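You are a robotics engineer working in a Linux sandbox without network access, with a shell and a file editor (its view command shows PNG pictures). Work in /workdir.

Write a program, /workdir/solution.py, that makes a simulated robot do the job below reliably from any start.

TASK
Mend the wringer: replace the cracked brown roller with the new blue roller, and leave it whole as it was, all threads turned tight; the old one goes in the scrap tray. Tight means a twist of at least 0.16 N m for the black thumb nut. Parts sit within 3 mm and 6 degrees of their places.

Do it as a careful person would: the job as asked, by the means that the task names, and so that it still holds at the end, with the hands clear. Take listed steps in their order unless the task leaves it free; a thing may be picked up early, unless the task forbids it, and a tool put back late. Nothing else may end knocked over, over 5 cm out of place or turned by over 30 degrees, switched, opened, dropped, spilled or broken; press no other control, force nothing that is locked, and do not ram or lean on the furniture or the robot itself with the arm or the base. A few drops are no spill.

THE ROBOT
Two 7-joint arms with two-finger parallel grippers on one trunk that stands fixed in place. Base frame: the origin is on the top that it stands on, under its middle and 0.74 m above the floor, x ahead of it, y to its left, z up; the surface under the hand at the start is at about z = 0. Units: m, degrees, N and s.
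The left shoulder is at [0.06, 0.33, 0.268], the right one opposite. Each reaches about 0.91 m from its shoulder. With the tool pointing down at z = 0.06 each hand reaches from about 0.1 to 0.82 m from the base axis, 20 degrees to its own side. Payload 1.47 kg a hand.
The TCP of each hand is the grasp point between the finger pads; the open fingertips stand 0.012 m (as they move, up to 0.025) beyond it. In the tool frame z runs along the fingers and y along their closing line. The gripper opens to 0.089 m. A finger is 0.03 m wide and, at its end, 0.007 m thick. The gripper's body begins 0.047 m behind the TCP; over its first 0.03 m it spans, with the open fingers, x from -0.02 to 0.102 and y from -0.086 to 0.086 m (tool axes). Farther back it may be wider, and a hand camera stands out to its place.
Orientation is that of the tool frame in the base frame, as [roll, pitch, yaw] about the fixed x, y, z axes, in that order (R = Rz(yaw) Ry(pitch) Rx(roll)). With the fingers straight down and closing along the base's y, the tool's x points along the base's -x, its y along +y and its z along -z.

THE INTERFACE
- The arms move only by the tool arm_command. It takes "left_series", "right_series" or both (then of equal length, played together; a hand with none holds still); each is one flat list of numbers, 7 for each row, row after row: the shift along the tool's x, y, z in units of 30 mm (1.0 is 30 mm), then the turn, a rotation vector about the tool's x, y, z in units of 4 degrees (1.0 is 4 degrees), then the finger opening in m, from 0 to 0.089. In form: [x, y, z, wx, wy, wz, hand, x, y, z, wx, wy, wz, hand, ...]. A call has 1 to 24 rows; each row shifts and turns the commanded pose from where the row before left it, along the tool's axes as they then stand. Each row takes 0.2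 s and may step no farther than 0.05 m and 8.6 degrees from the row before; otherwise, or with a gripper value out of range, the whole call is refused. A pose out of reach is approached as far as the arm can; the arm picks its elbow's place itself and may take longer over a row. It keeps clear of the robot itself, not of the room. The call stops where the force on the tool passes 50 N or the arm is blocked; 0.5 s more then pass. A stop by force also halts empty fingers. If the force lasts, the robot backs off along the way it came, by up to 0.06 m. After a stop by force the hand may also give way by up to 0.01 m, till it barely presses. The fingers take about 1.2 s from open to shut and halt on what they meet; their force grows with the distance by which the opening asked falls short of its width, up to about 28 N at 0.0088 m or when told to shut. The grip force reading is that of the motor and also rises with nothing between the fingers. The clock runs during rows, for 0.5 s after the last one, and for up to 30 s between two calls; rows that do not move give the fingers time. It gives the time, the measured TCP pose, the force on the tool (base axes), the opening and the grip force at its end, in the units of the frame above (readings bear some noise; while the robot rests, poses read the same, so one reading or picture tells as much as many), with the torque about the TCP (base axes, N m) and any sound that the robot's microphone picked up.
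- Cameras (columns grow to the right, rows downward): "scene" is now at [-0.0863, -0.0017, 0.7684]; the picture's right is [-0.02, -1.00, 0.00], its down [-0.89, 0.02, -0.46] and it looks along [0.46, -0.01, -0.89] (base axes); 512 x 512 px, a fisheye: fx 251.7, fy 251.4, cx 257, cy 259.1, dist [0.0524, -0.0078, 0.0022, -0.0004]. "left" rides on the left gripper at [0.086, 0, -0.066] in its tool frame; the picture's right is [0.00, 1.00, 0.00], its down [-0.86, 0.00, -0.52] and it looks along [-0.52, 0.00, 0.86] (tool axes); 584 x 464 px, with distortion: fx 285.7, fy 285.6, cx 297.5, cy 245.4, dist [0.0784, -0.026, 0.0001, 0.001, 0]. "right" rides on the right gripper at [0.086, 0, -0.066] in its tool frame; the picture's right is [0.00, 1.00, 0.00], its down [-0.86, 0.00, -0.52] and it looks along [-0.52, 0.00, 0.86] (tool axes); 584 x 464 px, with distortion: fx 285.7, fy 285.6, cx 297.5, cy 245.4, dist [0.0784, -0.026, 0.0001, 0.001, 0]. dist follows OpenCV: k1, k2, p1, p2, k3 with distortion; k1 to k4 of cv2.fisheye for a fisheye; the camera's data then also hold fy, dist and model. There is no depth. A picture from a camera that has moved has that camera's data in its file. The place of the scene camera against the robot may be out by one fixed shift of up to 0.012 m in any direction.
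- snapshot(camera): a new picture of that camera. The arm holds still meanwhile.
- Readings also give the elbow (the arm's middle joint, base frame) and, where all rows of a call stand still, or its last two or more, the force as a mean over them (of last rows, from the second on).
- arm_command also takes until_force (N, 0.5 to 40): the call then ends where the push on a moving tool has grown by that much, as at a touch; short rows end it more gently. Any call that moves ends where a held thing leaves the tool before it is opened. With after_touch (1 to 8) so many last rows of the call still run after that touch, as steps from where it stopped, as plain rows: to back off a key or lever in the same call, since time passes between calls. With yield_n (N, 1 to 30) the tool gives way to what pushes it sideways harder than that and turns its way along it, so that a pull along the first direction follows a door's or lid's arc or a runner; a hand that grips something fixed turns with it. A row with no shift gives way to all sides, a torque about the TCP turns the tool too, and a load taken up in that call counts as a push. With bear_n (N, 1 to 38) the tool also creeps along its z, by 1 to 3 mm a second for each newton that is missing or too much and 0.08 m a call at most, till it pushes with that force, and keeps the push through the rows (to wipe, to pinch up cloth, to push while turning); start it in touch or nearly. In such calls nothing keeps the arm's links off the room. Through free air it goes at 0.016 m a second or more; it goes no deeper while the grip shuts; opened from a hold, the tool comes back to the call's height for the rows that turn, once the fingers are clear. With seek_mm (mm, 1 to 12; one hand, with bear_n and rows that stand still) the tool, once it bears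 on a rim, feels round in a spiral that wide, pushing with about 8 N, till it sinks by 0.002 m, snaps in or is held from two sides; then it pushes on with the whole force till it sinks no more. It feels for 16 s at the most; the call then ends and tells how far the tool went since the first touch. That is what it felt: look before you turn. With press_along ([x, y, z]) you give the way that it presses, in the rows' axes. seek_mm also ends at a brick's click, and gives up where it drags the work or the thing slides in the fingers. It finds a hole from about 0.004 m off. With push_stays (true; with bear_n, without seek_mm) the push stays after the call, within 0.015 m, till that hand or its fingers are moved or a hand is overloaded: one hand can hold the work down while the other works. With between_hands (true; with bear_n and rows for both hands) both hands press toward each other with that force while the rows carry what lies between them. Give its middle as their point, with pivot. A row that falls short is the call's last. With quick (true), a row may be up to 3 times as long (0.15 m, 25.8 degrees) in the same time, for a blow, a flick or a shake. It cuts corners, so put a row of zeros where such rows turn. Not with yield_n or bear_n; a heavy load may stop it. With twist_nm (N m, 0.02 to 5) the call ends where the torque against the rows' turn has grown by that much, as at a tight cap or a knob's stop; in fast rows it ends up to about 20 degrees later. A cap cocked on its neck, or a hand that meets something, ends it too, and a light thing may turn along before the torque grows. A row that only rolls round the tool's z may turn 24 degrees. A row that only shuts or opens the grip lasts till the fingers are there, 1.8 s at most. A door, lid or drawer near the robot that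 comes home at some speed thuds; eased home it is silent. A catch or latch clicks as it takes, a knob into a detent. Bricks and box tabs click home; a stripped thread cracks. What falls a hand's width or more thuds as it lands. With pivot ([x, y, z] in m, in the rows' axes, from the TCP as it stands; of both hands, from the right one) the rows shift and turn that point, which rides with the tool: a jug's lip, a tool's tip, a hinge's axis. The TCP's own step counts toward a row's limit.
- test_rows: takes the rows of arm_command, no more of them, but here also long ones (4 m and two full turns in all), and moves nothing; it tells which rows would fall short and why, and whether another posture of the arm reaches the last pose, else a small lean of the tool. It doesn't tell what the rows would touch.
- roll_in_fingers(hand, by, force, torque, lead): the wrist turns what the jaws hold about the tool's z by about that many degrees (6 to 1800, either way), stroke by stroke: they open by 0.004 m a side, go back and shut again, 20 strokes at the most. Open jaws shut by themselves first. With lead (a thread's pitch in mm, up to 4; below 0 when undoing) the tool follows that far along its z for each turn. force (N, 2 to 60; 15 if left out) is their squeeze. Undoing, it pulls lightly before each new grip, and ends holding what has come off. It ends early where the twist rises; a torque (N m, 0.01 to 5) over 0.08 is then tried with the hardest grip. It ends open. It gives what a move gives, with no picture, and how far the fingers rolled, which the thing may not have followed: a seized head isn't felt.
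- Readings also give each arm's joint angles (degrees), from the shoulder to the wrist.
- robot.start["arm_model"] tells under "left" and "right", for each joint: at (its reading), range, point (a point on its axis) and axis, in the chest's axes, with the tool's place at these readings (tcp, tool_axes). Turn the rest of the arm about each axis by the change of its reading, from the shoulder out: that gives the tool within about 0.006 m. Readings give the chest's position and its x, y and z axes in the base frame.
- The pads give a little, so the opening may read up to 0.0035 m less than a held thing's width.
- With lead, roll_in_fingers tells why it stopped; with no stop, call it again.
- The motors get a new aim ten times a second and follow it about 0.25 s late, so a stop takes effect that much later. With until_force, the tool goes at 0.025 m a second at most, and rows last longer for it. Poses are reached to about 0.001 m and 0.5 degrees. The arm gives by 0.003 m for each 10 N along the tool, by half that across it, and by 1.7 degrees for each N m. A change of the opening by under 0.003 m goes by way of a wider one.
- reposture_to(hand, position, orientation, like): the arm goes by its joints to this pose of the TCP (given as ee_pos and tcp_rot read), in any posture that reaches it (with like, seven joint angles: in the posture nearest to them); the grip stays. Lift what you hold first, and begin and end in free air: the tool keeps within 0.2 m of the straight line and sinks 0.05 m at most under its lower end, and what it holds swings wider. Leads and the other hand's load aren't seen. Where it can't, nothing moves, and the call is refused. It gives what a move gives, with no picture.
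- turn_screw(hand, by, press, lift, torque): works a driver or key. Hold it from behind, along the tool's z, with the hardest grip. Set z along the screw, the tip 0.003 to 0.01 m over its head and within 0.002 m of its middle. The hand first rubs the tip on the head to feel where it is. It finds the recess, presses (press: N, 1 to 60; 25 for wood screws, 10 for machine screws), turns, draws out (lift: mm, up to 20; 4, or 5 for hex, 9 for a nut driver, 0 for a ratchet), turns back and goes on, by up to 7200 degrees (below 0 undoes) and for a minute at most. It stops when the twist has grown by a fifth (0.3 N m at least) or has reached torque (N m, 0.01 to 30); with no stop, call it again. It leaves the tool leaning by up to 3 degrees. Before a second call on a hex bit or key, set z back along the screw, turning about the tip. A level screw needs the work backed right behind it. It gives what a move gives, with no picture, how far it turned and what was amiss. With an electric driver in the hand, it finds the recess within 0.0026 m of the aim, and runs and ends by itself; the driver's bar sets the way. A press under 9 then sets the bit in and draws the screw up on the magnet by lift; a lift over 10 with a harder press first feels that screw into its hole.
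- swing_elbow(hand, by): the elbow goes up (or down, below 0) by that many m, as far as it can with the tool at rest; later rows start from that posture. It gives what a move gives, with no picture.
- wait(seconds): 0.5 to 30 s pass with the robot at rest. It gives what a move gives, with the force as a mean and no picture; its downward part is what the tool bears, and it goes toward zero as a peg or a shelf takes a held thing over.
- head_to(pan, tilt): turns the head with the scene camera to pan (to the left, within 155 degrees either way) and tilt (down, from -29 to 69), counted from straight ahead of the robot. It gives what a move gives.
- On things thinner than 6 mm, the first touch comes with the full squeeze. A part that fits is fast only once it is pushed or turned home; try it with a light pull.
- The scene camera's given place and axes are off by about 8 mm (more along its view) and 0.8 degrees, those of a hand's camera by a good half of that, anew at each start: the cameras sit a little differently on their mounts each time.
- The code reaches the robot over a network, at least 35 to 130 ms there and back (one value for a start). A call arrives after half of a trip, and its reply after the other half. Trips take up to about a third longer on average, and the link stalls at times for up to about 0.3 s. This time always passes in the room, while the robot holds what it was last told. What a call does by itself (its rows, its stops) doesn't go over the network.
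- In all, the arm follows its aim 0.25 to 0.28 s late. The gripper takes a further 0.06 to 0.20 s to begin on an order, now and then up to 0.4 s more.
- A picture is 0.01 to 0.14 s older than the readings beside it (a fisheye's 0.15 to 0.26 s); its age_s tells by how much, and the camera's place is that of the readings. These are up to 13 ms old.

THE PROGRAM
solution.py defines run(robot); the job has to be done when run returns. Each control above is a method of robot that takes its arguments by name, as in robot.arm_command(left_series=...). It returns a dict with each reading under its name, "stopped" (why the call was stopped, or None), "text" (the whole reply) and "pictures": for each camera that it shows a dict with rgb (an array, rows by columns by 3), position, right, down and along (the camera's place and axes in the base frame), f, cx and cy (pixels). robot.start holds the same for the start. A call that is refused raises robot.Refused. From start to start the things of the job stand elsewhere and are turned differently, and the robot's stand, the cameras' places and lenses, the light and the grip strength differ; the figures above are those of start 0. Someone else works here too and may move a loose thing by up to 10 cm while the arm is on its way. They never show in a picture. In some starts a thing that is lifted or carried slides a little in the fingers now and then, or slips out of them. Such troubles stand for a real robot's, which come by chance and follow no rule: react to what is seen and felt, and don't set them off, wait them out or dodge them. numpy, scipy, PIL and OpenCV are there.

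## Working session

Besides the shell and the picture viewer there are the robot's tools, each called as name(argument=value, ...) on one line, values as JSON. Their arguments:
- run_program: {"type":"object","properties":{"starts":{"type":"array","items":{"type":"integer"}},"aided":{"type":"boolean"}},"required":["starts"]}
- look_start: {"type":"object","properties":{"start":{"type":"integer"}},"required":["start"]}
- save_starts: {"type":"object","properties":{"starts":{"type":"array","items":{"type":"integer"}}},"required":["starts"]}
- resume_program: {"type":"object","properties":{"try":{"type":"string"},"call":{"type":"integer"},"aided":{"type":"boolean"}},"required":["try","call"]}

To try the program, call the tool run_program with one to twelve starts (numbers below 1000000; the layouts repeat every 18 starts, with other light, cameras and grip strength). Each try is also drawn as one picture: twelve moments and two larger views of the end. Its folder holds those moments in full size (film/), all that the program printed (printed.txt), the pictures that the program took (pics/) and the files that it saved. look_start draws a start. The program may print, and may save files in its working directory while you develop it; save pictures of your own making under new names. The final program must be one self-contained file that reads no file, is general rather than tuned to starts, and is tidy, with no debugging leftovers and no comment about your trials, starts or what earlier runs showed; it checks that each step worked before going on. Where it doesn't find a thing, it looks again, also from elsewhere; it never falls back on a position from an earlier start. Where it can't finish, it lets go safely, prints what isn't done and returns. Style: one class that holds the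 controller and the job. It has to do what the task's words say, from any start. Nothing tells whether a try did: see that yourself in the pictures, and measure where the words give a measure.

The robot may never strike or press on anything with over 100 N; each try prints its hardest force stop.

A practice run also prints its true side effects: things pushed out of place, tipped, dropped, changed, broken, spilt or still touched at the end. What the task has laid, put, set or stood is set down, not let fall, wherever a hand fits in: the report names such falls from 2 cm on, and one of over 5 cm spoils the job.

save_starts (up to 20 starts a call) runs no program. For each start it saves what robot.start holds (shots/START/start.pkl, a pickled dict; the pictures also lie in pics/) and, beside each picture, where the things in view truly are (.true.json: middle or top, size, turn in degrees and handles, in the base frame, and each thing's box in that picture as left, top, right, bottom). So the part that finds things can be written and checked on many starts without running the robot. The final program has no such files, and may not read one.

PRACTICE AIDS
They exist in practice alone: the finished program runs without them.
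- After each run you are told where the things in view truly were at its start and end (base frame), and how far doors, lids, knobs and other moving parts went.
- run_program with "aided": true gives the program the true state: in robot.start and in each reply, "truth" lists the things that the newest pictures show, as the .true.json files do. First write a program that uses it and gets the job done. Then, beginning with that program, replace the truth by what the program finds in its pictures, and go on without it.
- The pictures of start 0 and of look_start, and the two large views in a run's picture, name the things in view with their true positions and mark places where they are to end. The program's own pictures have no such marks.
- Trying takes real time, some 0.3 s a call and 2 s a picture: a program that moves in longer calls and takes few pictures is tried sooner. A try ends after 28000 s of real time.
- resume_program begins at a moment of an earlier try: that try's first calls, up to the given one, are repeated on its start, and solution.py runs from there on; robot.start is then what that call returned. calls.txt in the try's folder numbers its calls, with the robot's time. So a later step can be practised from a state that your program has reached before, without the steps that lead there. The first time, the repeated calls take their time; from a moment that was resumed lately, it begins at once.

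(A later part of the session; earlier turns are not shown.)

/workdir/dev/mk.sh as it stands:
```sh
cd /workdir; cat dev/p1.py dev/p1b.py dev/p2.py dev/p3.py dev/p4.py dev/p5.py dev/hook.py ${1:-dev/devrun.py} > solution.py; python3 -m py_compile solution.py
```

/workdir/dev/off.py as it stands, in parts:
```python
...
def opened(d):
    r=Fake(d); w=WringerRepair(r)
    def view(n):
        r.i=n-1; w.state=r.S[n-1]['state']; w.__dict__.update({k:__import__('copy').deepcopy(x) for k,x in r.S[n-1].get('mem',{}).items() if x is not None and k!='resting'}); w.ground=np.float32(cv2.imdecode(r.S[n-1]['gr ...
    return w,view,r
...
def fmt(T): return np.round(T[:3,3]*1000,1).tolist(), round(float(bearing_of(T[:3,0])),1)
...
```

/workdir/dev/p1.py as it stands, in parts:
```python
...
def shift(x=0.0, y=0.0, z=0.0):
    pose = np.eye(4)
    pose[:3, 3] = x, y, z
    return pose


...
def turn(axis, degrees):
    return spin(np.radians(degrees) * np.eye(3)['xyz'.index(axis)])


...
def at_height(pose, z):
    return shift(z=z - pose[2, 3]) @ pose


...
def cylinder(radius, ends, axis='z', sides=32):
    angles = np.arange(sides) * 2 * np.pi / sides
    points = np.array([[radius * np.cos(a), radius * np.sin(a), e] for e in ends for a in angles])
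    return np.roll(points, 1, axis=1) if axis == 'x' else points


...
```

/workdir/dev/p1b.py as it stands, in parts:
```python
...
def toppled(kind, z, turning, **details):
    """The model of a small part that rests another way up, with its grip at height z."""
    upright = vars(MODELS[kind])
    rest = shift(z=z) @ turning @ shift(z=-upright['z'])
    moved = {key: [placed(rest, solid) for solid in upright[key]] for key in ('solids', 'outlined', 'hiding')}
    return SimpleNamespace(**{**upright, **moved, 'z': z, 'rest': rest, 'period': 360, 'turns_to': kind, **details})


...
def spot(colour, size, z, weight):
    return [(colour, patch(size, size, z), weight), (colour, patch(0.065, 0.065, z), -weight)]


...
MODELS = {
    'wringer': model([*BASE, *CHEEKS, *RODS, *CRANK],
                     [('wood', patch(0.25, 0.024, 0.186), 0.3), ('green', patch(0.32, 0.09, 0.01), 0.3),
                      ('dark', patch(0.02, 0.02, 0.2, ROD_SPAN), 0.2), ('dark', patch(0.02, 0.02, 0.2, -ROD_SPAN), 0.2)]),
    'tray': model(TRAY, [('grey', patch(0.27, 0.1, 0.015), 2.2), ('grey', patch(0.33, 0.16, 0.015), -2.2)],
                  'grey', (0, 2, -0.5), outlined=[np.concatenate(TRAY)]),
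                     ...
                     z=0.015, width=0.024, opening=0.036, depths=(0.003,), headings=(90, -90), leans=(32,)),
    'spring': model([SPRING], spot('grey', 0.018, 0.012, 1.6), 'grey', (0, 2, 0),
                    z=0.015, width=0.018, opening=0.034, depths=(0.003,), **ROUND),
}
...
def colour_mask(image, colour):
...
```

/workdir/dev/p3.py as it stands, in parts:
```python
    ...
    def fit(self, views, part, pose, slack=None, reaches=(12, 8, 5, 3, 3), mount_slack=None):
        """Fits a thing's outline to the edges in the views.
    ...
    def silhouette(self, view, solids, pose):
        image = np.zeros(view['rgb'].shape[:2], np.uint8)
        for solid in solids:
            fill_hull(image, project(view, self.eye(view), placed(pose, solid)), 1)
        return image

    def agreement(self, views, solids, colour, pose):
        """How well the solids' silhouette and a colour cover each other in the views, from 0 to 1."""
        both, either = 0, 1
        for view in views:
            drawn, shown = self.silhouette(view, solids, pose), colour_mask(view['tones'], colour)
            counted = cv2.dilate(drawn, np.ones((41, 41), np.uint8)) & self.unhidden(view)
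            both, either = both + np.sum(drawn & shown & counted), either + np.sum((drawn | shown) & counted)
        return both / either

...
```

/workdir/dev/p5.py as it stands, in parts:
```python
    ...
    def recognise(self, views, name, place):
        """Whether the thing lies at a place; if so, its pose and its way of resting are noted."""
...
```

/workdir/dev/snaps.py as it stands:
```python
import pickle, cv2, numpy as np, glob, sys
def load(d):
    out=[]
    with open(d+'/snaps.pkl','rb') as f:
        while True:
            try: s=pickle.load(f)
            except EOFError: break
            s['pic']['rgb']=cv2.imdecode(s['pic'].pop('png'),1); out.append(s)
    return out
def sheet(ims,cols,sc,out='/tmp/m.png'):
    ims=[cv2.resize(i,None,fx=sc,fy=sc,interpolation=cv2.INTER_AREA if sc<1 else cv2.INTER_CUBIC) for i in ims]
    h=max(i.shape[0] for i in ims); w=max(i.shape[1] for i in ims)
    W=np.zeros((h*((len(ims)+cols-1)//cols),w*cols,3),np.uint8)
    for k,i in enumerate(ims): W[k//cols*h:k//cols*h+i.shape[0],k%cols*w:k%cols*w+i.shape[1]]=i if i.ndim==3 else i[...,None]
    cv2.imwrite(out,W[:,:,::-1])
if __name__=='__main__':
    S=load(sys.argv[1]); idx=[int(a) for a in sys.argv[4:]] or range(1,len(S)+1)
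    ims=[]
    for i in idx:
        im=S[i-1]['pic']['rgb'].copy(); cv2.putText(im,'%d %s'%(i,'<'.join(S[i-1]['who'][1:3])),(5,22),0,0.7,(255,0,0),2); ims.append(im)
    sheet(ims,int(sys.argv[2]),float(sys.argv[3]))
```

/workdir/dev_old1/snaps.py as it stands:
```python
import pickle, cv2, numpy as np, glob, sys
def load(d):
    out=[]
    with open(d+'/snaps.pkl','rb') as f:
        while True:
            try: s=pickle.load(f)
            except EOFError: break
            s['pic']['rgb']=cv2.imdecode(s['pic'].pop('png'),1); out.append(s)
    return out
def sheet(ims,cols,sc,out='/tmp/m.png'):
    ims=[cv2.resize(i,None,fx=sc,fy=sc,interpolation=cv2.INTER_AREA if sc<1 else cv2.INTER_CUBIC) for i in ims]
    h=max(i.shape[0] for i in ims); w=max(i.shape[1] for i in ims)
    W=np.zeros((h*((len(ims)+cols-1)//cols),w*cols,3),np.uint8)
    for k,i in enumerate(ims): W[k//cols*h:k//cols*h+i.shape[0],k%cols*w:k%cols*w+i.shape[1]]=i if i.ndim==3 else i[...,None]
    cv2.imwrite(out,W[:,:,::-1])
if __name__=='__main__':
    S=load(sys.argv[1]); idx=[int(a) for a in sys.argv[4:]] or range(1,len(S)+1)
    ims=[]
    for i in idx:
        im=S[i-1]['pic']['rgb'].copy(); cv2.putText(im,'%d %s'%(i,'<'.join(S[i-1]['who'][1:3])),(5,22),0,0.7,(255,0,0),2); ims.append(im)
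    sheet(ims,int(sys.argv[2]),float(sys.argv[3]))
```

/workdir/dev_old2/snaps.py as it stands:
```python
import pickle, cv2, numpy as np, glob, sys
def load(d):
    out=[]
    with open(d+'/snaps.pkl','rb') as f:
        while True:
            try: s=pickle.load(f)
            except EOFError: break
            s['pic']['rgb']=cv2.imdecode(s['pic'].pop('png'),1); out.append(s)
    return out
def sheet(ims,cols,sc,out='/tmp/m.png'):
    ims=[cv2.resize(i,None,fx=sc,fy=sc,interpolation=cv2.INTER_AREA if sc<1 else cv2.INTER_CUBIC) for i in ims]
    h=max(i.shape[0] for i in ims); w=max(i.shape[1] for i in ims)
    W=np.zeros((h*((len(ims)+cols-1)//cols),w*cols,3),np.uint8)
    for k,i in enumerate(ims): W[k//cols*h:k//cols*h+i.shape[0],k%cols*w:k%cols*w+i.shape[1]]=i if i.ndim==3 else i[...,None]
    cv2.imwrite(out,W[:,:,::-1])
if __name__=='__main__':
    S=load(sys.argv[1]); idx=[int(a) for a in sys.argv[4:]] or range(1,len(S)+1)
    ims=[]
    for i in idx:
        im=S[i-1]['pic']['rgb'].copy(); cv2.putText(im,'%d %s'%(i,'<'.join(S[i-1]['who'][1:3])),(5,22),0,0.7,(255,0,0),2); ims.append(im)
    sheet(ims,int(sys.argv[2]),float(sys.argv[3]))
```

View /tmp/m.png

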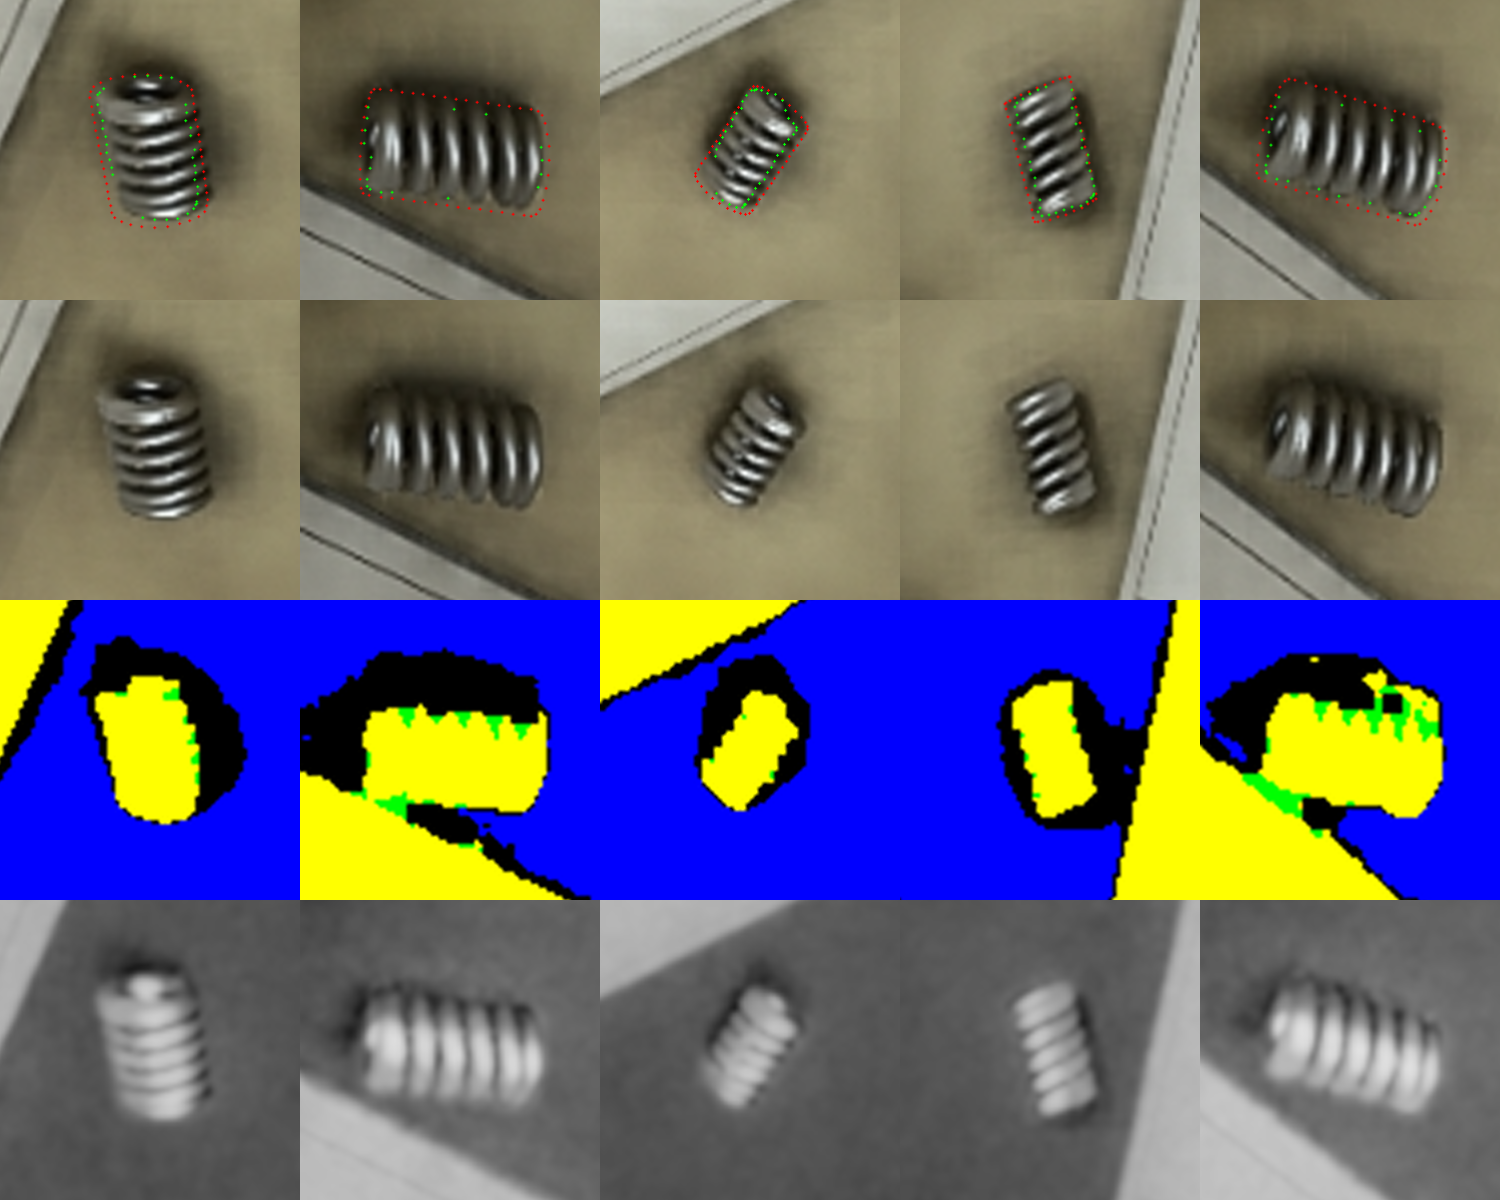

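```bash
cd /workdir && python3 - <<'E'
import pickle
s=pickle.load(open('runs/011_start19/start.pkl','rb'))
print([t for t in s['truth'] if 'spring' in t['name']][:1])
E
cat > dev/t17.py <<'E'
exec(open('/workdir/dev/off.py').read())
w,view,r=opened('runs/011_start19')
V=[view(i) for i in (26,27,28,29,32)]
print([t for t in V[0]['truth'] if 'spring' in t['name']][:1])
for rad,ln in ((.009,.03),(.0085,.029),(.008,.028),(.008,.029),(.0075,.028)):
    S=cylinder(rad,(0.015-ln/2,0.015+ln/2),sides=24)
    out=[]
    for mix in ((0,2,0),(0,3,0),(0,2,-.5),(0,3,-.5),(0,3,-.25),(0,2,-1)):
        MODELS['spring'].solids=MODELS['spring'].outlined=[S]; MODELS['spring'].mix=mix
        P=toppled('spring',0.009,turn('y',90),period=180)
        pose,sup=w.fit(V,P,shift(.354,.371)@turn('z',-30))
        out.append((mix,fmt(pose)[0][:2],fmt(pose)[1],round(float(sup),2),round(float(w.agreement(V,P.outlined,'steel',pose)),2)))
    print(rad,ln); [print('   ',o) for o in out]
E
python3 dev/t17.py
```

```text
[{'name': 'pressure spring', 'centre': [0.195, 0.425, 0.151], 'size': [0.018, 0.018, 0.03], 'yaw': -90.0, 'tilt': 1, 'foot_top_z': [0.136, 0.166]}]
[{'name': 'pressure spring', 'centre': [0.194, 0.425, 0.151], 'size': [0.018, 0.018, 0.03], 'yaw': -90.0, 'tilt': 2, 'foot_top_z': [0.135, 0.166]}]
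0.009 0.03
    ((0, 2, 0), [357.2, 373.2], -41.3, 0.38, 0.43)
    ((0, 3, 0), [357.1, 373.1], -41.8, 0.58, 0.43)
    ((0, 2, -0.5), [356.7, 371.4], -40.5, 0.38, 0.44)
    ((0, 3, -0.5), [356.8, 372.0], -41.1, 0.63, 0.44)
    ((0, 3, -0.25), [357.0, 372.6], -40.9, 0.61, 0.44)
    ((0, 2, -1), [356.5, 370.3], -43.9, 0.48, 0.43)
0.0085 0.029
    ((0, 2, 0), [357.1, 373.2], -41.2, 0.4, 0.46)
    ((0, 3, 0), [357.0, 373.2], -41.5, 0.66, 0.46)
    ((0, 2, -0.5), [356.7, 371.6], -40.3, 0.39, 0.46)
    ((0, 3, -0.5), [356.8, 372.2], -41.2, 0.65, 0.47)
    ((0, 3, -0.25), [357.0, 372.7], -40.4, 0.66, 0.46)
    ((0, 2, -1), [356.1, 370.0], -46.7, 0.47, 0.44)
0.008 0.028
    ((0, 2, 0), [357.1, 373.2], -40.6, 0.47, 0.48)
    ((0, 3, 0), [356.8, 373.3], -40.9, 0.69, 0.48)
    ((0, 2, -0.5), [356.8, 371.8], -40.1, 0.38, 0.48)
    ((0, 3, -0.5), [356.8, 372.3], -40.9, 0.65, 0.48)
    ((0, 3, -0.25), [357.0, 372.9], -40.4, 0.72, 0.48)
    ((0, 2, -1), [356.5, 370.4], -42.1, 0.49, 0.45)
0.008 0.029
    ((0, 2, 0), [357.1, 373.2], -40.8, 0.45, 0.48)
    ((0, 3, 0), [357.0, 373.1], -41.0, 0.68, 0.48)
    ((0, 2, -0.5), [356.9, 371.8], -39.8, 0.39, 0.47)
    ((0, 3, -0.5), [356.8, 372.3], -40.7, 0.66, 0.48)
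    ((0, 3, -0.25), [357.0, 372.7], -40.4, 0.71, 0.48)
    ((0, 2, -1), [356.1, 370.0], -47.4, 0.45, 0.44)
0.0075 0.028
    ((0, 2, 0), [357.0, 373.2], -40.5, 0.5, 0.48)
    ((0, 3, 0), [356.9, 373.2], -40.7, 0.72, 0.49)
    ((0, 2, -0.5), [356.9, 371.9], -39.4, 0.39, 0.48)
    ((0, 3, -0.5), [356.8, 372.4], -40.6, 0.66, 0.49)
    ((0, 3, -0.25), [357.0, 372.9], -40.5, 0.75, 0.49)
    ((0, 2, -1), [356.0, 370.0], -47.0, 0.46, 0.44)
```

```bash
cd /workdir && python3 - <<'E'
def sub(f,a,b):
    s=open(f).read(); assert s.count(a)==1,(f,a,s.count(a)); open(f,'w').write(s.replace(a,b))
sub('dev/p1b.py',"""spot('grey', 0.018, 0.012, 1.6), 'grey', (0, 2, 0),
                    z=0.015,""","""spot('grey', 0.018, 0.012, 1.6), 'grey', (0, 3.5, -0.3),
                    outlined=[cylinder(0.008, (0.001, 0.029), sides=24)], z=0.015,""")
sub('dev/p3.py',"""            drawn, shown = self.silhouette(view, solids, pose), colour_mask(view['tones'], colour)
""","""            drawn = self.silhouette(view, solids, pose)
            blobs = cv2.connectedComponents(np.uint8(colour_mask(view['tones'], colour)))[1]
            shown = np.isin(blobs, blobs[drawn > 0]) & (blobs > 0)
""")
E
cat > dev/t17.py <<'E'
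exec(open('/workdir/dev/off.py').read())
w,view,r=opened('runs/011_start19')
V=[view(i) for i in (26,27,28,29,32)]
w.poses['far spring']=at_height(w.poses['far bearing'],0)
for vs in (V[1:4],[V[1],V[4]],V):
    t=time.time(); print(w.recognise(vs,'far spring',shift(.353,.372)),time.time()-t)
for p in ((.412,.31),(.42,.286),(.35,.482)):
    print(w.recognise(V[1:4],'far spring',shift(*p)))
E
python3 dev/t17.py; python3 dev/t12.py | cut -c1-250; sh dev/mk.sh
```

```text
# recognise far spring ([353.0, 372.0, 0.0], 0.0) [('lying spring', ([357.3, 373.0, 0.0], -41.1), (0.83), (0.56)), ('spring', ([351.7, 378.2, 0.0], 175.6), (0.44), (0.27))]
True 0.6199007034301758
# recognise far spring ([353.0, 372.0, 0.0], 0.0) [('lying spring', ([356.5, 372.6, 0.0], -41.7), (0.62), (0.56)), ('spring', ([354.3, 385.9, 0.0], -41.1), (0.14), (0.2))]
True 0.49086642265319824
# recognise far spring ([353.0, 372.0, 0.0], 0.0) [('lying spring', ([356.8, 372.9, 0.0], -41.9), (0.78), (0.67)), ('spring', ([351.5, 378.3, 0.0], -41.7), (0.3), (0.25))]
True 1.050966501235962
# recognise far spring ([412.0, 310.0, 0.0], 0.0) [('spring', ([418.6, 311.8, 0.0], -41.9), (0.38), (0.25)), ('lying spring', ([417.4, 313.6, 0.0], 109.4), (0.29), (0.33))]
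False
# recognise far spring ([420.0, 286.0, 0.0], 0.0) [('lying spring', ([428.0, 289.4, 0.0], 110.1), (0.33), (0.28)), ('spring', ([429.7, 284.5, 0.0], -41.9), (0.3), (0.18))]
False
# recognise far spring ([350.0, 482.0, 0.0], 0.0) [('spring', ([357.0, 473.7, 0.0], -41.9), (0.43), (0.38)), ('lying spring', ([352.6, 486.6, 0.0], 106.9), (0.35), (0.28))]
False
011_start19 27 ['overlook', 'locate'] ([0.333, 0.297, 0.012], 85.0, 90)
# recognise far bearing ([339.0, 290.0, 0.0], 0.0) [('edgewise bearing', ([338.6, 297.7, 0.0], 174.2), (0.88), (0.9)), ('lying bearing', ([339.2, 297.7, 0.0], 175.4), (0.85), (0.9))]
True 4.2 [np.float64(0.0), np.float64(0.0), np.float64(0.0)]
011_start19 34 ['overlook', 'locate'] ([0.351, 0.089, 0.012], 146.0, 90)
# recognise far bearing ([354.0, 91.0, 0.0], 0.0) [('edgewise bearing', ([353.5, 94.5, 0.0], -123.7), (0.88), (0.86)), ('lying bearing', ([353.5, 94.5, 0.0], -123.8), (0.84), (0.84))]
True 4.7 [np.float64(0.0), np.float64(0.07), np.float64(0.0)]
011_start19 40 ['overlook', 'locate'] ([0.159, -0.149, 0.012], 87.0, 90)
# recognise far bearing ([164.0, -151.0, 0.0], 0.0) [('edgewise bearing', ([163.9, -149.0, 0.0], 176.4), (0.85), (0.9)), ('lying bearing', ([163.8, -149.0, 0.0], 178.2), (0.84), (0.88))]
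True 4.7 [np.float64(0.0), np.float64(0.0), np.float64(0.0)]
011_start18 43 ['overlook', 'locate'] ([0.442, 0.046, 0.012], -69.0, 90)
# recognise near bearing ([437.0, 44.0, 0.0], 0.0) [('edgewise bearing', ([438.5, 44.4, 0.0], 21.1), (0.91), (0.86)), ('lying bearing', ([438.8, 44.5, 0.0], 21.0), (0.85), (0.86))]
True 4.6 [np.float64(0.65), np.float64(0.8), np.float64(0.65)]
011_start18 69 ['overlook', 'locate'] ([0.594, 0.253, 0.021], 142.0, 0)
# recognise near bearing ([594.0, 253.0, 0.0], 0.0) [('bearing', ([594.2, 253.0, 0.0], 142.0), (0.87), (0.73)), ('edgewise bearing', ([593.7, 252.1, 0.0], 148.8), (0.39), (0.61))]
True 4.6 [np.float64(0.88), np.float64(0.56), np.float64(0.8)]
011_start25 63 ['overlook', 'locate'] ([0.112, -0.151, 0.021], -90.0, 0)
# recognise far bearing ([114.0, -154.0, 0.0], 0.0) [('bearing', ([113.3, -151.3, 0.0], 84.9), (0.82), (0.77)), ('edgewise bearing', ([112.6, -151.2, 0.0], -1.9), (0.54), (0.61))]
True 4.9 [np.float64(0.81), np.float64(0.54), np.float64(0.53)]
011_start20 ['in_ 0.64/0.62', 'in_ 0.59/0.62', 'clo 0.63/0.86', 'in_ 0.71/0.54', 'sag 0.58/0.58', 'clo 0.73/0.98', 'in_ 0.79/0.71', 'sag 0.71/0.57']
011_start22 ['in_ 0.33/0.67', 'in_ 0.49/0.62', 'clo 0.43/0.97', 'in_ 0.55/0.67', 'sag 0.54/0.80', 'clo 0.06/0.81', 'clo 0.33/0.94', 'in_ 0.40/0.64', 'sag 0.39/0.89']
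011_start25 ['in_ 0.49/0.31', 'in_ 0.65/0.63', 'clo 0.66/0.97', 'in_ 0.79/0.70', 'sag 0.78/0.67', 'clo 0.36/0.90']
011_start29 ['in_ 0.49/0.50', 'in_ 0.49/0.60', 'clo 0.64/1.00', 'in_ 0.72/0.33', 'sag 0.52/0.38', 'clo 0.15/0.95', 'in_ 0.51/0.80', 'sag 0.31/0.87', 'clo 0.13/0.98', 'in_ 0.57/0.84', 'sag 0.32/0.90', 'clo 0.27/0.98', 'in_ 0.42/0.60', 'sag 0.30/0.96']
011_start18 ['in_ 0.67/0.75', 'in_ 0.78/0.64', 'clo 0.57/0.66', 'clo 0.58/0.69', 'clo 0.57/0.69', 'clo 0.57/0.67', 'clo 0.56/0.79', 'in_ 0.50/0.89']
```

run_program(starts=[18,19,25,100,105,116], aided=true)

```text
start 18: the program ran to its end; ended at 1348 s after 620 calls; force stops 0; side effects: none; picture: runs/012_start18/film.png
truly, at the start (base frame, m): white geared roller middle [0.294, -0.03, 0.062], turned -90.0 degrees; blue roller middle [0.194, 0.176, 0.02], turned 169.0 degrees; pressure bar middle [0.294, -0.03, 0.176], turned -90.0 degrees; black thumb nut middle [0.295, 0.12, 0.195], turned -90.0 degrees; black thumb nut middle [0.295, -0.18, 0.195], turned -90.0 degrees; cracked brown roller middle [0.294, -0.03, 0.102], turned -90.0 degrees; wringer scrap top [0.365, -0.38, 0.004], turned -90.0 degrees
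truly, at the end (base frame, m): white geared roller middle [0.294, -0.03, 0.062], turned -90.0 degrees; blue roller middle [0.194, 0.176, 0.02], turned 169.0 degrees; pressure bar middle [0.513, 0.19, 0.01], turned -90.0 degrees; bronze bearing middle [0.41, 0.029, 0.021], turned -60.0 degrees; pressure spring middle [0.41, 0.029, 0.043], turned -60.0 degrees; bronze bearing middle [0.41, -0.131, 0.021], turned -60.0 degrees; pressure spring middle [0.409, -0.132, 0.043], turned -60.0 degrees; black thumb nut middle [0.43, 0.109, 0.009], turned 57.0 degrees; black thumb nut middle [0.432, -0.049, 0.009], turned -18.0 degrees; cracked brown roller middle [0.369, -0.38, 0.024], turned 179.0 degrees; wringer scrap top [0.365, -0.381, 0.004], turned -90.0 degrees; scrap tray middle [0.365, -0.381, 0.015], turned -90.0 degrees
Stopped, as the tray is not to be found. Not done: scrap the old roller, put in the new roller, put in the near bearing, put in the far bearing, put in the bar, screw on the near nut, screw on the far nut, check the old roller
done 1348.0

start 19: the program ran to its end; ended at 1392 s after 755 calls; force stops 0; side effects: none; picture: runs/012_start19/film.png
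truly, at the start (base frame, m): white geared roller middle [0.194, 0.32, 0.062], turned -90.0 degrees; blue roller middle [0.057, 0.507, 0.02], turned -67.0 degrees; pressure bar middle [0.194, 0.32, 0.176], turned -90.0 degrees; bronze bearing middle [0.195, 0.425, 0.129], turned -90.0 degrees; pressure spring middle [0.195, 0.425, 0.151], turned -90.0 degrees; black thumb nut middle [0.195, 0.47, 0.195], turned -90.0 degrees; black thumb nut middle [0.195, 0.17, 0.195], turned -90.0 degrees; cracked brown roller middle [0.194, 0.32, 0.102], turned -90.0 degrees; wringer scrap top [0.265, -0.03, 0.004], turned -90.0 degrees
truly, at the end (base frame, m): white geared roller middle [0.194, 0.32, 0.062], turned -90.0 degrees; blue roller middle [0.195, 0.319, 0.102], turned -90.0 degrees; pressure bar middle [0.47, 0.071, 0.01], turned -60.0 degrees; pressure spring middle [0.196, 0.426, 0.151], turned -91.0 degrees; bronze bearing middle [0.185, 0.218, 0.139], turned -82.0 degrees; pressure spring middle [0.165, 0.218, 0.149], turned -69.0 degrees; black thumb nut middle [0.05, 0.69, 0.009], turned 84.0 degrees; black thumb nut middle [0.329, 0.171, 0.009], turned 61.0 degrees; cracked brown roller middle [0.264, -0.03, 0.024], turned 180.0 degrees; wringer scrap top [0.265, -0.03, 0.004], turned -90.0 degrees; leaflet middle [0.486, 0.383, 0.133], turned -69.0 degrees
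Stopped, as the far bearing is not to be found. Not done: put in the far bearing, put in the bar, screw on the near nut, screw on the far nut, check the old roller
done 1391.6

start 25: the program ran to its end; ended at 1103 s after 563 calls; force stops 1, the hardest at 56 N; side effects: none; picture: runs/012_start25/film.png
truly, at the start (base frame, m): white geared roller middle [0.244, 0.07, 0.062], turned -90.0 degrees; blue roller middle [0.426, 0.204, 0.02], turned -72.0 degrees; pressure bar middle [0.244, 0.07, 0.176], turned -90.0 degrees; black thumb nut middle [0.245, 0.22, 0.195], turned -90.0 degrees; black thumb nut middle [0.245, -0.08, 0.195], turned -90.0 degrees; cracked brown roller middle [0.244, 0.07, 0.102], turned -90.0 degrees; wringer scrap top [0.315, -0.28, 0.004], turned -90.0 degrees
truly, at the end (base frame, m): white geared roller middle [0.244, 0.07, 0.062], turned -90.0 degrees; blue roller middle [0.426, 0.204, 0.02], turned -72.0 degrees; pressure bar middle [0.509, 0.45, 0.01], turned -90.0 degrees; bronze bearing middle [0.371, 0.09, 0.021], turned -30.0 degrees; pressure spring middle [0.37, 0.09, 0.043], turned -30.0 degrees; bronze bearing middle [0.371, 0.01, 0.021], turned -30.0 degrees; pressure spring middle [0.37, 0.01, 0.043], turned -30.0 degrees; black thumb nut middle [0.351, 0.169, 0.009], turned 23.0 degrees; black thumb nut middle [0.371, -0.09, 0.009], turned 47.0 degrees; cracked brown roller middle [0.314, -0.282, 0.024], turned 180.0 degrees; wringer scrap top [0.315, -0.28, 0.004], turned -90.0 degrees
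Stopped, as the tray is not to be found. Not done: scrap the old roller, put in the new roller, put in the near bearing, put in the far bearing, put in the bar, screw on the near nut, screw on the far nut, check the old roller
done 1103.3

start 100: the program ran to its end; ended at 1585 s after 1302 calls; force stops 21, the hardest at 119 N; side effects: none; picture: runs/012_start100/film.png
truly, at the start (base frame, m): white geared roller middle [0.195, 0.32, 0.062], turned -90.0 degrees; blue roller middle [0.063, 0.631, 0.02], turned -57.0 degrees; pressure bar middle [0.194, 0.32, 0.176], turned -90.0 degrees; bronze bearing middle [0.195, 0.425, 0.129], turned -90.0 degrees; pressure spring middle [0.195, 0.425, 0.151], turned -90.0 degrees; black thumb nut middle [0.195, 0.47, 0.195], turned -90.0 degrees; black thumb nut middle [0.195, 0.17, 0.195], turned -90.0 degrees; cracked brown roller middle [0.195, 0.32, 0.102], turned -90.0 degrees; wringer scrap top [0.265, -0.03, 0.004], turned -90.0 degrees; scrap tray middle [0.265, -0.03, 0.015], turned -90.0 degrees
truly, at the end (base frame, m): white geared roller middle [0.195, 0.32, 0.062], turned -90.0 degrees; blue roller middle [0.195, 0.32, 0.102], turned -90.0 degrees; pressure bar middle [0.168, 0.617, 0.17], turned 101.0 degrees; bronze bearing middle [0.194, 0.425, 0.129], turned -90.0 degrees; pressure spring middle [0.193, 0.425, 0.151], turned -90.0 degrees; bronze bearing middle [0.194, 0.214, 0.129], turned -90.0 degrees; pressure spring middle [0.193, 0.214, 0.151], turned -86.0 degrees; black thumb nut middle [0.33, 0.47, 0.009], turned -5.0 degrees; black thumb nut middle [0.331, 0.17, 0.009], turned 61.0 degrees; cracked brown roller middle [0.265, -0.03, 0.024], turned 179.0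 degrees; wringer scrap top [0.265, -0.03, 0.004], turned -90.0 degrees
Stopped, as the bar is not to be found. Not done: put in the bar, screw on the near nut, screw on the far nut, check the old roller
done 1585.3

start 105: the program ran to its end; ended at 1305 s after 812 calls; force stops 0; side effects: none; picture: runs/012_start105/film.png
truly, at the start (base frame, m): white geared roller middle [0.195, 0.32, 0.062], turned -90.0 degrees; blue roller middle [0.145, 0.53, 0.02], turned 163.0 degrees; pressure bar middle [0.194, 0.32, 0.176], turned -90.0 degrees; bronze bearing middle [0.195, 0.425, 0.129], turned -90.0 degrees; pressure spring middle [0.195, 0.425, 0.151], turned -90.0 degrees; black thumb nut middle [0.195, 0.47, 0.195], turned -90.0 degrees; black thumb nut middle [0.195, 0.17, 0.195], turned -90.0 degrees; cracked brown roller middle [0.195, 0.32, 0.102], turned -90.0 degrees; wringer scrap top [0.265, -0.03, 0.004], turned -90.0 degrees; scrap tray middle [0.265, -0.03, 0.015], turned -90.0 degrees
truly, at the end (base frame, m): white geared roller middle [0.195, 0.32, 0.062], turned -90.0 degrees; blue roller middle [0.195, 0.32, 0.102], turned 90.0 degrees; pressure bar middle [0.195, 0.321, 0.176], turned -90.0 degrees; bronze bearing middle [0.195, 0.215, 0.129], turned -90.0 degrees; pressure spring middle [0.193, 0.215, 0.151], turned -90.0 degrees; black thumb nut middle [0.195, 0.47, 0.195], turned 43.0 degrees; black thumb nut middle [0.195, 0.17, 0.195], turned 20.0 degrees; cracked brown roller middle [0.266, -0.032, 0.024], turned 180.0 degrees; wringer scrap top [0.265, -0.03, 0.004], turned -90.0 degrees; leaflet middle [0.488, 0.324, 0.133], turned -81.0 degrees
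done 1304.7

start 116: the program ran to its end; ended at 1247 s after 661 calls; force stops 0; side effects: none; picture: runs/012_start116/film.png
truly, at the start (base frame, m): white geared roller middle [0.294, 0.32, 0.062], turned -90.0 degrees; blue roller middle [0.113, 0.499, 0.02], turned -48.0 degrees; pressure bar middle [0.294, 0.32, 0.176], turned -90.0 degrees; black thumb nut middle [0.295, 0.47, 0.195], turned -90.0 degrees; black thumb nut middle [0.295, 0.17, 0.195], turned -90.0 degrees; cracked brown roller middle [0.294, 0.32, 0.102], turned -90.0 degrees; wringer scrap top [0.365, -0.03, 0.004], turned -90.0 degrees; leaflet middle [0.644, 0.306, 0.133], turned -94.0 degrees
truly, at the end (base frame, m): white geared roller middle [0.294, 0.32, 0.062], turned -90.0 degrees; blue roller middle [0.296, 0.32, 0.102], turned 90.0 degrees; pressure bar middle [0.294, 0.32, 0.176], turned -90.0 degrees; bronze bearing middle [0.295, 0.426, 0.129], turned -90.0 degrees; bronze bearing middle [0.295, 0.215, 0.129], turned -90.0 degrees; black thumb nut middle [0.295, 0.47, 0.195], turned 26.0 degrees; black thumb nut middle [0.295, 0.17, 0.195], turned 55.0 degrees; cracked brown roller middle [0.363, -0.029, 0.024], turned 180.0 degrees; wringer scrap top [0.365, -0.03, 0.004], turned -90.0 degrees
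done 1247.0
```

```bash
cd /workdir; for d in 18 25; do echo == $d; grep -E "^#" runs/012_start$d/log.txt | grep -v "rod \|found" | cut -c1-190 | head -32; done; grep -n "force on the tool\|blocked\|passed" runs/012_start25/log.txt | cut -c1-260 | head
```

```text
== 18
# wringer ([296.1, -30.1, 0.0], -90.0) 0.2998640728162698
# set down far nut 0.6 True
# set down near nut -0.5 True
# plan bar left True ([296.1, -30.1, 192.7], -90.0) [-0.  0. -1.] ([510.0, 190.0, 26.7], -90.0) [-0.  0. -1.]
# set down bar 0.6 True
# plan far bearing left True ([307.7, -135.1, 141.7], 180.0) [-0.53  0.   -0.85] ([420.1, -124.2, 33.7], -150.0) [-0.46 -0.26 -0.85]
# set down far bearing 0.6 True
# plan near bearing left True ([307.8, 74.9, 141.7], 180.0) [-0.53  0.   -0.85] ([420.1, 35.8, 33.7], -150.0) [-0.46 -0.26 -0.85]
# set down near bearing 0.4 True
# match tray ([364.0, -380.0, 0.0], 177.0) 0.76
# recognise tray ([364.0, -380.0, 0.0], 177.0) [('tray', ([366.9, -381.9, 0.0], -0.3), (0.4), (0.93))]
# search tray 0.2 ([364.0, -380.0, 0.0], 177.0) 0.8
# match tray ([364.0, -380.0, 0.0], 177.0) 0.76
# recognise tray ([364.0, -380.0, 0.0], 177.0) [('tray', ([366.6, -381.7, 0.0], -0.3), (0.37), (0.93))]
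# search tray 0.2 ([388.0, -388.0, 0.0], 0.0) 0.67
# match tray ([360.0, -380.0, 0.0], 3.0) 0.76
# recognise tray ([360.0, -380.0, 0.0], 3.0) [('tray', ([365.2, -380.8, 0.0], 0.2), (0.35), (0.92))]
# search tray 0.85 ([340.0, -388.0, 0.0], 0.0) 0.64
# match tray ([364.0, -380.0, 0.0], 177.0) 0.77
# recognise tray ([364.0, -380.0, 0.0], 177.0) [('tray', ([367.0, -381.6, 0.0], -0.3), (0.35), (0.94))]
# search tray 0.85 ([412.0, -380.0, 0.0], 3.0) 0.58
# match tray ([364.0, -380.0, 0.0], 177.0) 0.76
# match tray ([364.0, -380.0, 0.0], 177.0) 0.76
# recognise tray ([364.0, -380.0, 0.0], 177.0) [('tray', ([366.6, -381.3, 0.0], -0.4), (0.36), (0.93))]
# search tray 0.85 ([316.0, -380.0, 0.0], 177.0) 0.57
# match tray ([368.0, -384.0, 0.0], 0.0) 0.77
# match tray ([364.0, -380.0, 0.0], 177.0) 0.77
# recognise tray ([364.0, -380.0, 0.0], 177.0) [('tray', ([366.9, -381.8, 0.0], -0.4), (0.37), (0.93))]
# search tray 0.85 ([364.0, -408.0, 0.0], 171.0) 0.53
# match tray ([364.0, -380.0, 0.0], 3.0) 0.77
# recognise tray ([364.0, -380.0, 0.0], 3.0) [('tray', ([367.2, -381.8, 0.0], 0.8), (0.39), (0.93))]
# search tray 0.35 ([380.0, -360.0, 0.0], 168.0) 0.53
== 25
# wringer ([245.2, 70.4, 0.0], -90.0) 0.3000576604500087
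# set down far nut -0.1 True
# set down near nut 0.2 True
# plan bar left True ([245.2, 70.4, 192.7], -90.0) [-0.  0. -1.] ([510.0, 450.0, 26.7], -90.0) [-0.  0. -1.]
# set down bar 0.7 True
# plan far bearing left True ([256.9, -34.6, 141.7], 180.0) [-0.53  0.   -0.85] ([375.8, 20.1, 33.7], -120.0) [-0.27 -0.46 -0.85]
# set down far bearing 0.8 True
# plan near bearing left True ([256.9, 175.4, 141.7], 180.0) [-0.53  0.   -0.85] ([375.8, 100.1, 33.7], -120.0) [-0.27 -0.46 -0.85]
# set down near bearing 6.8 True
# match tray ([324.0, -282.0, 0.0], 3.0) 0.76
# recognise tray ([324.0, -282.0, 0.0], 3.0) [('tray', ([313.0, -280.9, 0.0], 179.8), (0.57), (0.94))]
# plan old roller left True ([245.2, 70.4, 118.0], -90.0) [-0.  0. -1.] ([313.0, -280.9, 40.0], 179.8) [ 0.  0. -1.]
# DROPPED old roller ([245.3, 69.8, 160.6], -90.0)
# confirm old roller ([245.4, 70.5, 82.0], -90.2) 0.82 0.2 0.2
# match tray ([325.0, -280.9, 0.0], 3.0) 0.76
# recognise tray ([325.0, -280.9, 0.0], 3.0) [('tray', ([313.0, -280.7, 0.0], 179.7), (0.61), (0.94))]
# plan old roller left True ([245.2, 70.4, 118.0], -90.0) [-0.  0. -1.] ([313.0, -280.7, 40.0], 179.7) [ 0.  0. -1.]
# set down old roller 0.2 True
# match tray ([309.0, -348.7, 0.0], 0.0) 0.25
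# match tray ([301.0, -340.7, 0.0], 174.0) 0.23
# recognise tray ([301.0, -340.7, 0.0], 174.0) [('tray', ([310.9, -343.9, 0.0], 177.8), (0.13), (0.34))]
# search tray 0.2 ([309.0, -356.7, 0.0], 0.0) 0.24
# match tray ([201.0, -336.7, 0.0], 177.0) 0.25
# match tray ([177.0, -344.7, 0.0], 171.0) 0.27
# recognise tray ([177.0, -344.7, 0.0], 171.0) [('tray', ([212.4, -352.1, 0.0], 177.9), (0.06), (0.29))]
# search tray 0.2 ([193.0, -340.7, 0.0], 177.0) 0.24
# match tray ([125.0, -316.7, 0.0], 30.0) 0.29
# match tray ([133.0, -288.7, 0.0], 9.0) 0.2
# recognise tray ([133.0, -288.7, 0.0], 9.0) [('tray', ([132.4, -289.7, 0.0], -172.7), (0.01), (0.39))]
# search tray 0.85 ([-304.0, 24.0, 0.0], 168.0) 0.52
# match tray ([-196.0, 44.0, 0.0], 174.0) 0.07
# search tray 0.85 ([-308.0, -20.0, 0.0], 12.0) 0.52
94: 158.4 l comes_off<unscrew<mend [0.245, -0.0795, 0.2203] [179.8, 0.2, 84.3] F [0.3, -0.7, -0.6] T [-0.01, -0.02, -0.02] w 0.0308 28.2 [28, -4, 37, 122, 3, 61, 148] ft hand): the force on the tool changed by as much 
104: 171.9 l comes_off<unscrew<mend [0.2449, -0.0807, 0.2218] [-179.8, 0.1, 84.9] F [-0.9, -0.9, -0.3] T [0.02, -0.02, 0.03] w 0.0286 27.7 [28, -4, 37, 122, 3, 62, 148] ft hand): the force on the tool changed by as much 
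115: 194.7 l set_down<lay_aside<unscrew [0.3708, -0.0898, 0.0279] [179.9, -0.2, -5.6] F [-0.6, 0.3, 0.3] T [0.04, 0.0, 0.02] w 0.0305 28.1 [27, 31, 28, 116, -23, 39, 64] ft hand): the force on the tool changed by as much 
159: 269.6 l comes_off<unscrew<mend [0.2452, 0.2199, 0.2204] [179.9, 0.2, 119.3] F [0.3, 0.6, -0.4] T [0.05, 0.02, 0.02] w 0.0306 27.0 [-45, -90, 43, 154, 46, 109, 93] ft hand): the force on the tool changed by as much 
167: 281.6 l comes_off<unscrew<mend [0.2457, 0.2193, 0.2217] [-179.7, 0.1, 120.1] F [-2.4, 1.7, 1.7] T [0.01, 0.0, -0.01] w 0.0309 28.0 [-45, -90, 43, 154, 46, 109, 93] ft hand): the force on the tool changed by as much 
180: 308.7 l set_down<lay_aside<unscrew [0.3504, 0.1694, 0.0282] [180.0, -0.1, -1.1] F [0.2, 0.0, 0.0] T [0.01, 0.02, 0.02] w 0.0287 28.2 [-57, -35, 95, 152, 60, 42, -14] ft hand): the force on the tool changed by as much 
199: 344.6 l set_down<deliver<attempt [0.5091, 0.45, 0.0273] [-179.9, 0.0, -89.9] F [-1.0, 1.0, -2.5] T [0.01, -0.02, 0.03] w 0.034 28.5 [18, 23, -32, 129, 22, 33, -121] ft hand): the force on the tool changed by as much 
216: 377.4 l set_down<deliver<attempt [0.3767, 0.0197, 0.0344] [-180.0, -32.1, -119.9] F [0.0, -0.2, 0.5] T [-0.03, 0.04, 0.01] w 0.0238 28.0 [66, 21, -34, 132, 64, 50, -138] ft hand): the force on the tool changed by as much 
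235: 415.2 l set_down<deliver<attempt [0.376, 0.099, 0.0406] [-179.8, -32.2, -120.2] F [0.7, 0.5, 0.5] T [-0.01, -0.04, 0.0] w 0.0241 27.9 [131, -32, -111, 144, 4, 31, -106] ft hand): the force on the tool changed by as much 
325: 580.0 l set_down<deliver<attempt [0.3141, -0.2807, 0.0403] [179.8, 0.2, 179.8] F [0.8, 0.2, -3.6] T [0.0, -0.05, 0.0] w 0.0394 27.8 [59, 51, 12, 74, -12, 57, -107] eft hand): the force on the tool changed by as muc 
```

```bash
cd /workdir && grep -nE "^#" runs/012_start100/log.txt | grep -v "rod \|found" | cut -c1-200 | head -90
```

```text
62:# wringer ([196.1, 319.4, 0.0], -90.0) 0.2998601345116326
118:# set down far nut -0.6 True
171:# set down near nut -0.4 True
669:# plan bar left False ([196.1, 307.1, 197.2], 90.0) [ 0.    0.5  -0.87] ([416.1, 699.4, 31.2], 120.0) [-0.25  0.43 -0.87]
681:# set down bar 0.4 True
687:# plan far bearing left True ([207.7, 214.4, 141.7], 180.0) [-0.53  0.   -0.85] ([350.0, 281.7, 33.7], -90.0) [-0.   -0.53 -0.85]
698:# set down far bearing 0.4 True
705:# plan near bearing left True ([207.7, 424.4, 141.7], 180.0) [-0.53  0.   -0.85] ([301.7, 530.0, 33.7], 180.0) [-0.53  0.   -0.85]
717:# set down near bearing 0.5 True
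732:# match tray ([274.0, -30.0, 0.0], 177.0) 0.75
733:# recognise tray ([274.0, -30.0, 0.0], 177.0) [('tray', ([266.5, -29.8, 0.0], 179.4), (0.61), (0.97))]
738:# plan old roller left True ([203.1, 319.4, 116.4], -90.0) [-0.44  0.   -0.9 ] ([266.5, -29.8, 40.0], 179.4) [ 0.  0. -1.]
752:# set down old roller 6.5 True
765:# match tray ([274.5, -33.8, 0.0], 0.0) 0.39
766:# recognise tray ([274.5, -33.8, 0.0], 0.0) [('tray', ([266.8, -30.3, 0.0], 179.5), (0.68), (0.79))]
767:# recognise old roller ([266.5, -29.2, 4.0], 179.4) [('old roller', ([266.3, -30.9, 4.0], 179.1), (0.96), (0.79))]
768:# in tray [[-0.117, 0.001, 0.004], [0.119, -0.0, 0.004]]
782:# match new roller ([64.0, 632.0, 0.0], 123.0) 0.93
783:# recognise new roller ([64.0, 632.0, 0.0], 123.0) [('new roller', ([64.2, 631.0, 0.0], 123.1), (0.97), (0.87))]
789:# plan new roller left True ([64.2, 631.0, 36.0], 123.1) [ 0.  0. -1.] ([203.1, 319.4, 116.4], 90.0) [-0.44  0.   -0.9 ]
793:# confirm new roller ([64.1, 630.3, 0.0], 123.1) 0.85 0.7 0.0
805:# fit in new roller [0. 0.] 3 27.1 [-0.1 -0.4]
807:# fit in new roller [0. 0.] 8 -0.1 [-1.  -0.4]
824:# confirm new roller ([196.2, 320.1, 82.0], -90.0) 0.61 0.7 0.0
838:# match near bearing ([288.5, 527.6, 0.0], 0.0) 1.39
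839:# recognise near bearing ([288.5, 527.6, 0.0], 0.0) [('bearing', ([290.4, 528.7, 0.0], 89.4), (0.83), (0.73)), ('edgewise bearing', ([290.5, 528.0, 0.0], 86.5), (0.4), (0.55))]
840:# steel near bearing 0.71
842:# plan near bearing left True ([302.0, 528.6, 33.7], 179.4) [-0.53  0.01 -0.85] ([207.7, 424.4, 141.7], 180.0) [-0.53  0.   -0.85]
847:# confirm near bearing ([292.6, 528.9, 0.0], 89.7) 0.91 2.2 0.3
859:# fit in near bearing [0. 0.] 3 17.2 [ 0.2 -0. ]
861:# fit in near bearing [0. 0.] 8 -0.6 [0.2 0.8]
877:# confirm near bearing ([195.9, 425.3, 108.0], 88.5) 0.65 0.9 1.5
878:# steel near bearing 0.79
891:# match far bearing ([351.5, 268.0, 0.0], 0.0) 1.45
892:# recognise far bearing ([351.5, 268.0, 0.0], 0.0) [('bearing', ([350.3, 268.6, 0.0], 0.5), (0.87), (0.84)), ('edgewise bearing', ([350.4, 269.7, 0.0], -93.8), (0.39), (0.59))]
893:# steel far bearing 0.85
895:# plan far bearing left True ([350.2, 280.3, 33.7], -89.5) [ 0.   -0.53 -0.85] ([207.7, 214.4, 141.7], 180.0) [-0.53  0.   -0.85]
899:# confirm far bearing ([350.8, 270.1, 0.0], -1.2) 0.97 1.6 1.7
913:# fit in far bearing [0. 0.] 3 18.0 [-0.8 -0.1]
915:# fit in far bearing [0. 0.] 8 18.0 [-0.7 -0.1]
920:# fit in far bearing [0.0012 0.    ] 3 22.2 [ 0.4 -0.4]
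922:# fit in far bearing [0.0012 0.    ] 8 22.2 [ 0.5 -0.1]
927:# fit in far bearing [-0.0012  0.    ] 3 17.5 [-0.   0.3]
929:# fit in far bearing [-0.0012  0.    ] 8 -0.2 [0.1 0. ]
946:# confirm far bearing ([195.7, 214.8, 108.0], -89.6) 0.58 0.5 0.4
947:# steel far bearing 0.83
960:# match bar ([410.6, 710.4, 0.0], 120.0) 0.89
961:# recognise bar ([410.6, 710.4, 0.0], 120.0) [('bar', ([410.8, 710.3, 0.0], -60.0), (0.87), (0.88))]
990:# plan bar left True ([416.9, 699.7, 31.2], 120.0) [-0.25  0.43 -0.87] ([196.1, 307.1, 197.2], 90.0) [ 0.    0.5  -0.87]
994:# confirm bar ([410.8, 710.3, 0.0], -59.9) 0.99 0.0 0.1
999:# DROPPED bar ([424.6, 610.2, 329.9], 115.4)
1019:# match bar ([419.1, 665.6, 0.0], 117.0) 0.91
1020:# recognise bar ([419.1, 665.6, 0.0], 117.0) [('bar', ([421.3, 665.8, 0.0], -63.0), (0.94), (0.88))]
1031:# match bar ([421.3, 661.8, 0.0], 117.0) 0.91
1032:# recognise bar ([421.3, 661.8, 0.0], 117.0) [('bar', ([421.3, 665.8, 0.0], -63.0), (0.91), (0.88))]
1059:# plan bar left True ([426.9, 654.9, 31.2], 117.0) [-0.23  0.45 -0.87] ([196.1, 307.1, 197.2], 90.0) [ 0.    0.5  -0.87]
1063:# confirm bar ([420.9, 665.6, 0.0], -62.9) 0.99 0.4 0.1
1077:# fit in bar [0. 0.] 3 36.3 [ 0.6 -0.1]
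1079:# fit in bar [0. 0.] 8 22.5 [0.8 0.8]
1087:# fit in bar [0.0012 0.    ] 3 36.7 [0.9 0.1]
1089:# fit in bar [0.0012 0.    ] 8 36.5 [0.7 0.1]
1097:# fit in bar [-0.0012  0.    ] 3 38.7 [ 0.2 -1.5]
1099:# fit in bar [-0.0012  0.    ] 8 37.6 [ 0.8 -1.4]
1106:# fit in bar [0.     0.0009] 3 38.5 [ 1.1 -0.7]
1108:# fit in bar [0.     0.0009] 8 36.8 [ 1.1 -0.7]
1116:# fit in bar [ 0.     -0.0009] 3 27.1 [ 0.2 -1.1]
1118:# fit in bar [ 0.     -0.0009] 8 22.9 [ 0.6 -1.3]
1125:# fit in bar [0.0024 0.    ] 3 12.8 [ 0.1 -0.7]
1127:# fit in bar [0.0024 0.    ] 8 12.8 [ 0.1 -0.7]
1135:# fit in bar [-0.0024  0.    ] 3 31.8 [-0.2 -0.7]
1137:# fit in bar [-0.0024  0.    ] 8 25.7 [ 0.  -1.2]
1145:# fit in bar [0.0012 0.0009] 3 40.4 [0.1 1.3]
1147:# fit in bar [0.0012 0.0009] 8 37.2 [0.  2.5]
1155:# fit in bar [-0.0012 -0.0009] 3 27.3 [-0.4 -0.5]
1157:# fit in bar [-0.0012 -0.0009] 8 24.3 [-0.2 -0.7]
1165:# fit in bar [ 0.0012 -0.0009] 3 37.0 [-0.1 -0.4]
1167:# fit in bar [ 0.0012 -0.0009] 8 13.4 [ 0.3 -0.2]
1172:# fit in bar [-0.0012  0.0009] 3 39.3 [-0.7 -0.2]
1174:# fit in bar [-0.0012  0.0009] 8 20.1 [-0.6 -0.5]
1182:# fit in bar [0.0036 0.    ] 3 33.8 [ 0.1 -1. ]
1184:# fit in bar [0.0036 0.    ] 8 14.0 [-0.1 -1.1]
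1192:# fit in bar [-0.0036  0.    ] 3 33.4 [0.  0.8]
1194:# fit in bar [-0.0036  0.    ] 8 16.0 [-0.3  0.1]
1197:# DROPPED bar ([225.9, 325.1, 251.5], 89.9)
1220:# match bar ([17.5, 177.2, 0.0], 0.0) 0.0
1237:# search bar 0.2 ([25.5, 105.2, 0.0], 30.0) 0.0
1238:# search bar 0.2 ([25.5, 105.2, 0.0], 30.0) 0.0
1262:# search bar 0.85 ([576.0, -688.0, 0.0], 177.0) 0.41
1276:# match bar ([668.0, -644.0, 0.0], 87.0) 0.22
1292:# match bar ([660.0, -672.0, 0.0], 0.0) 0.26
```

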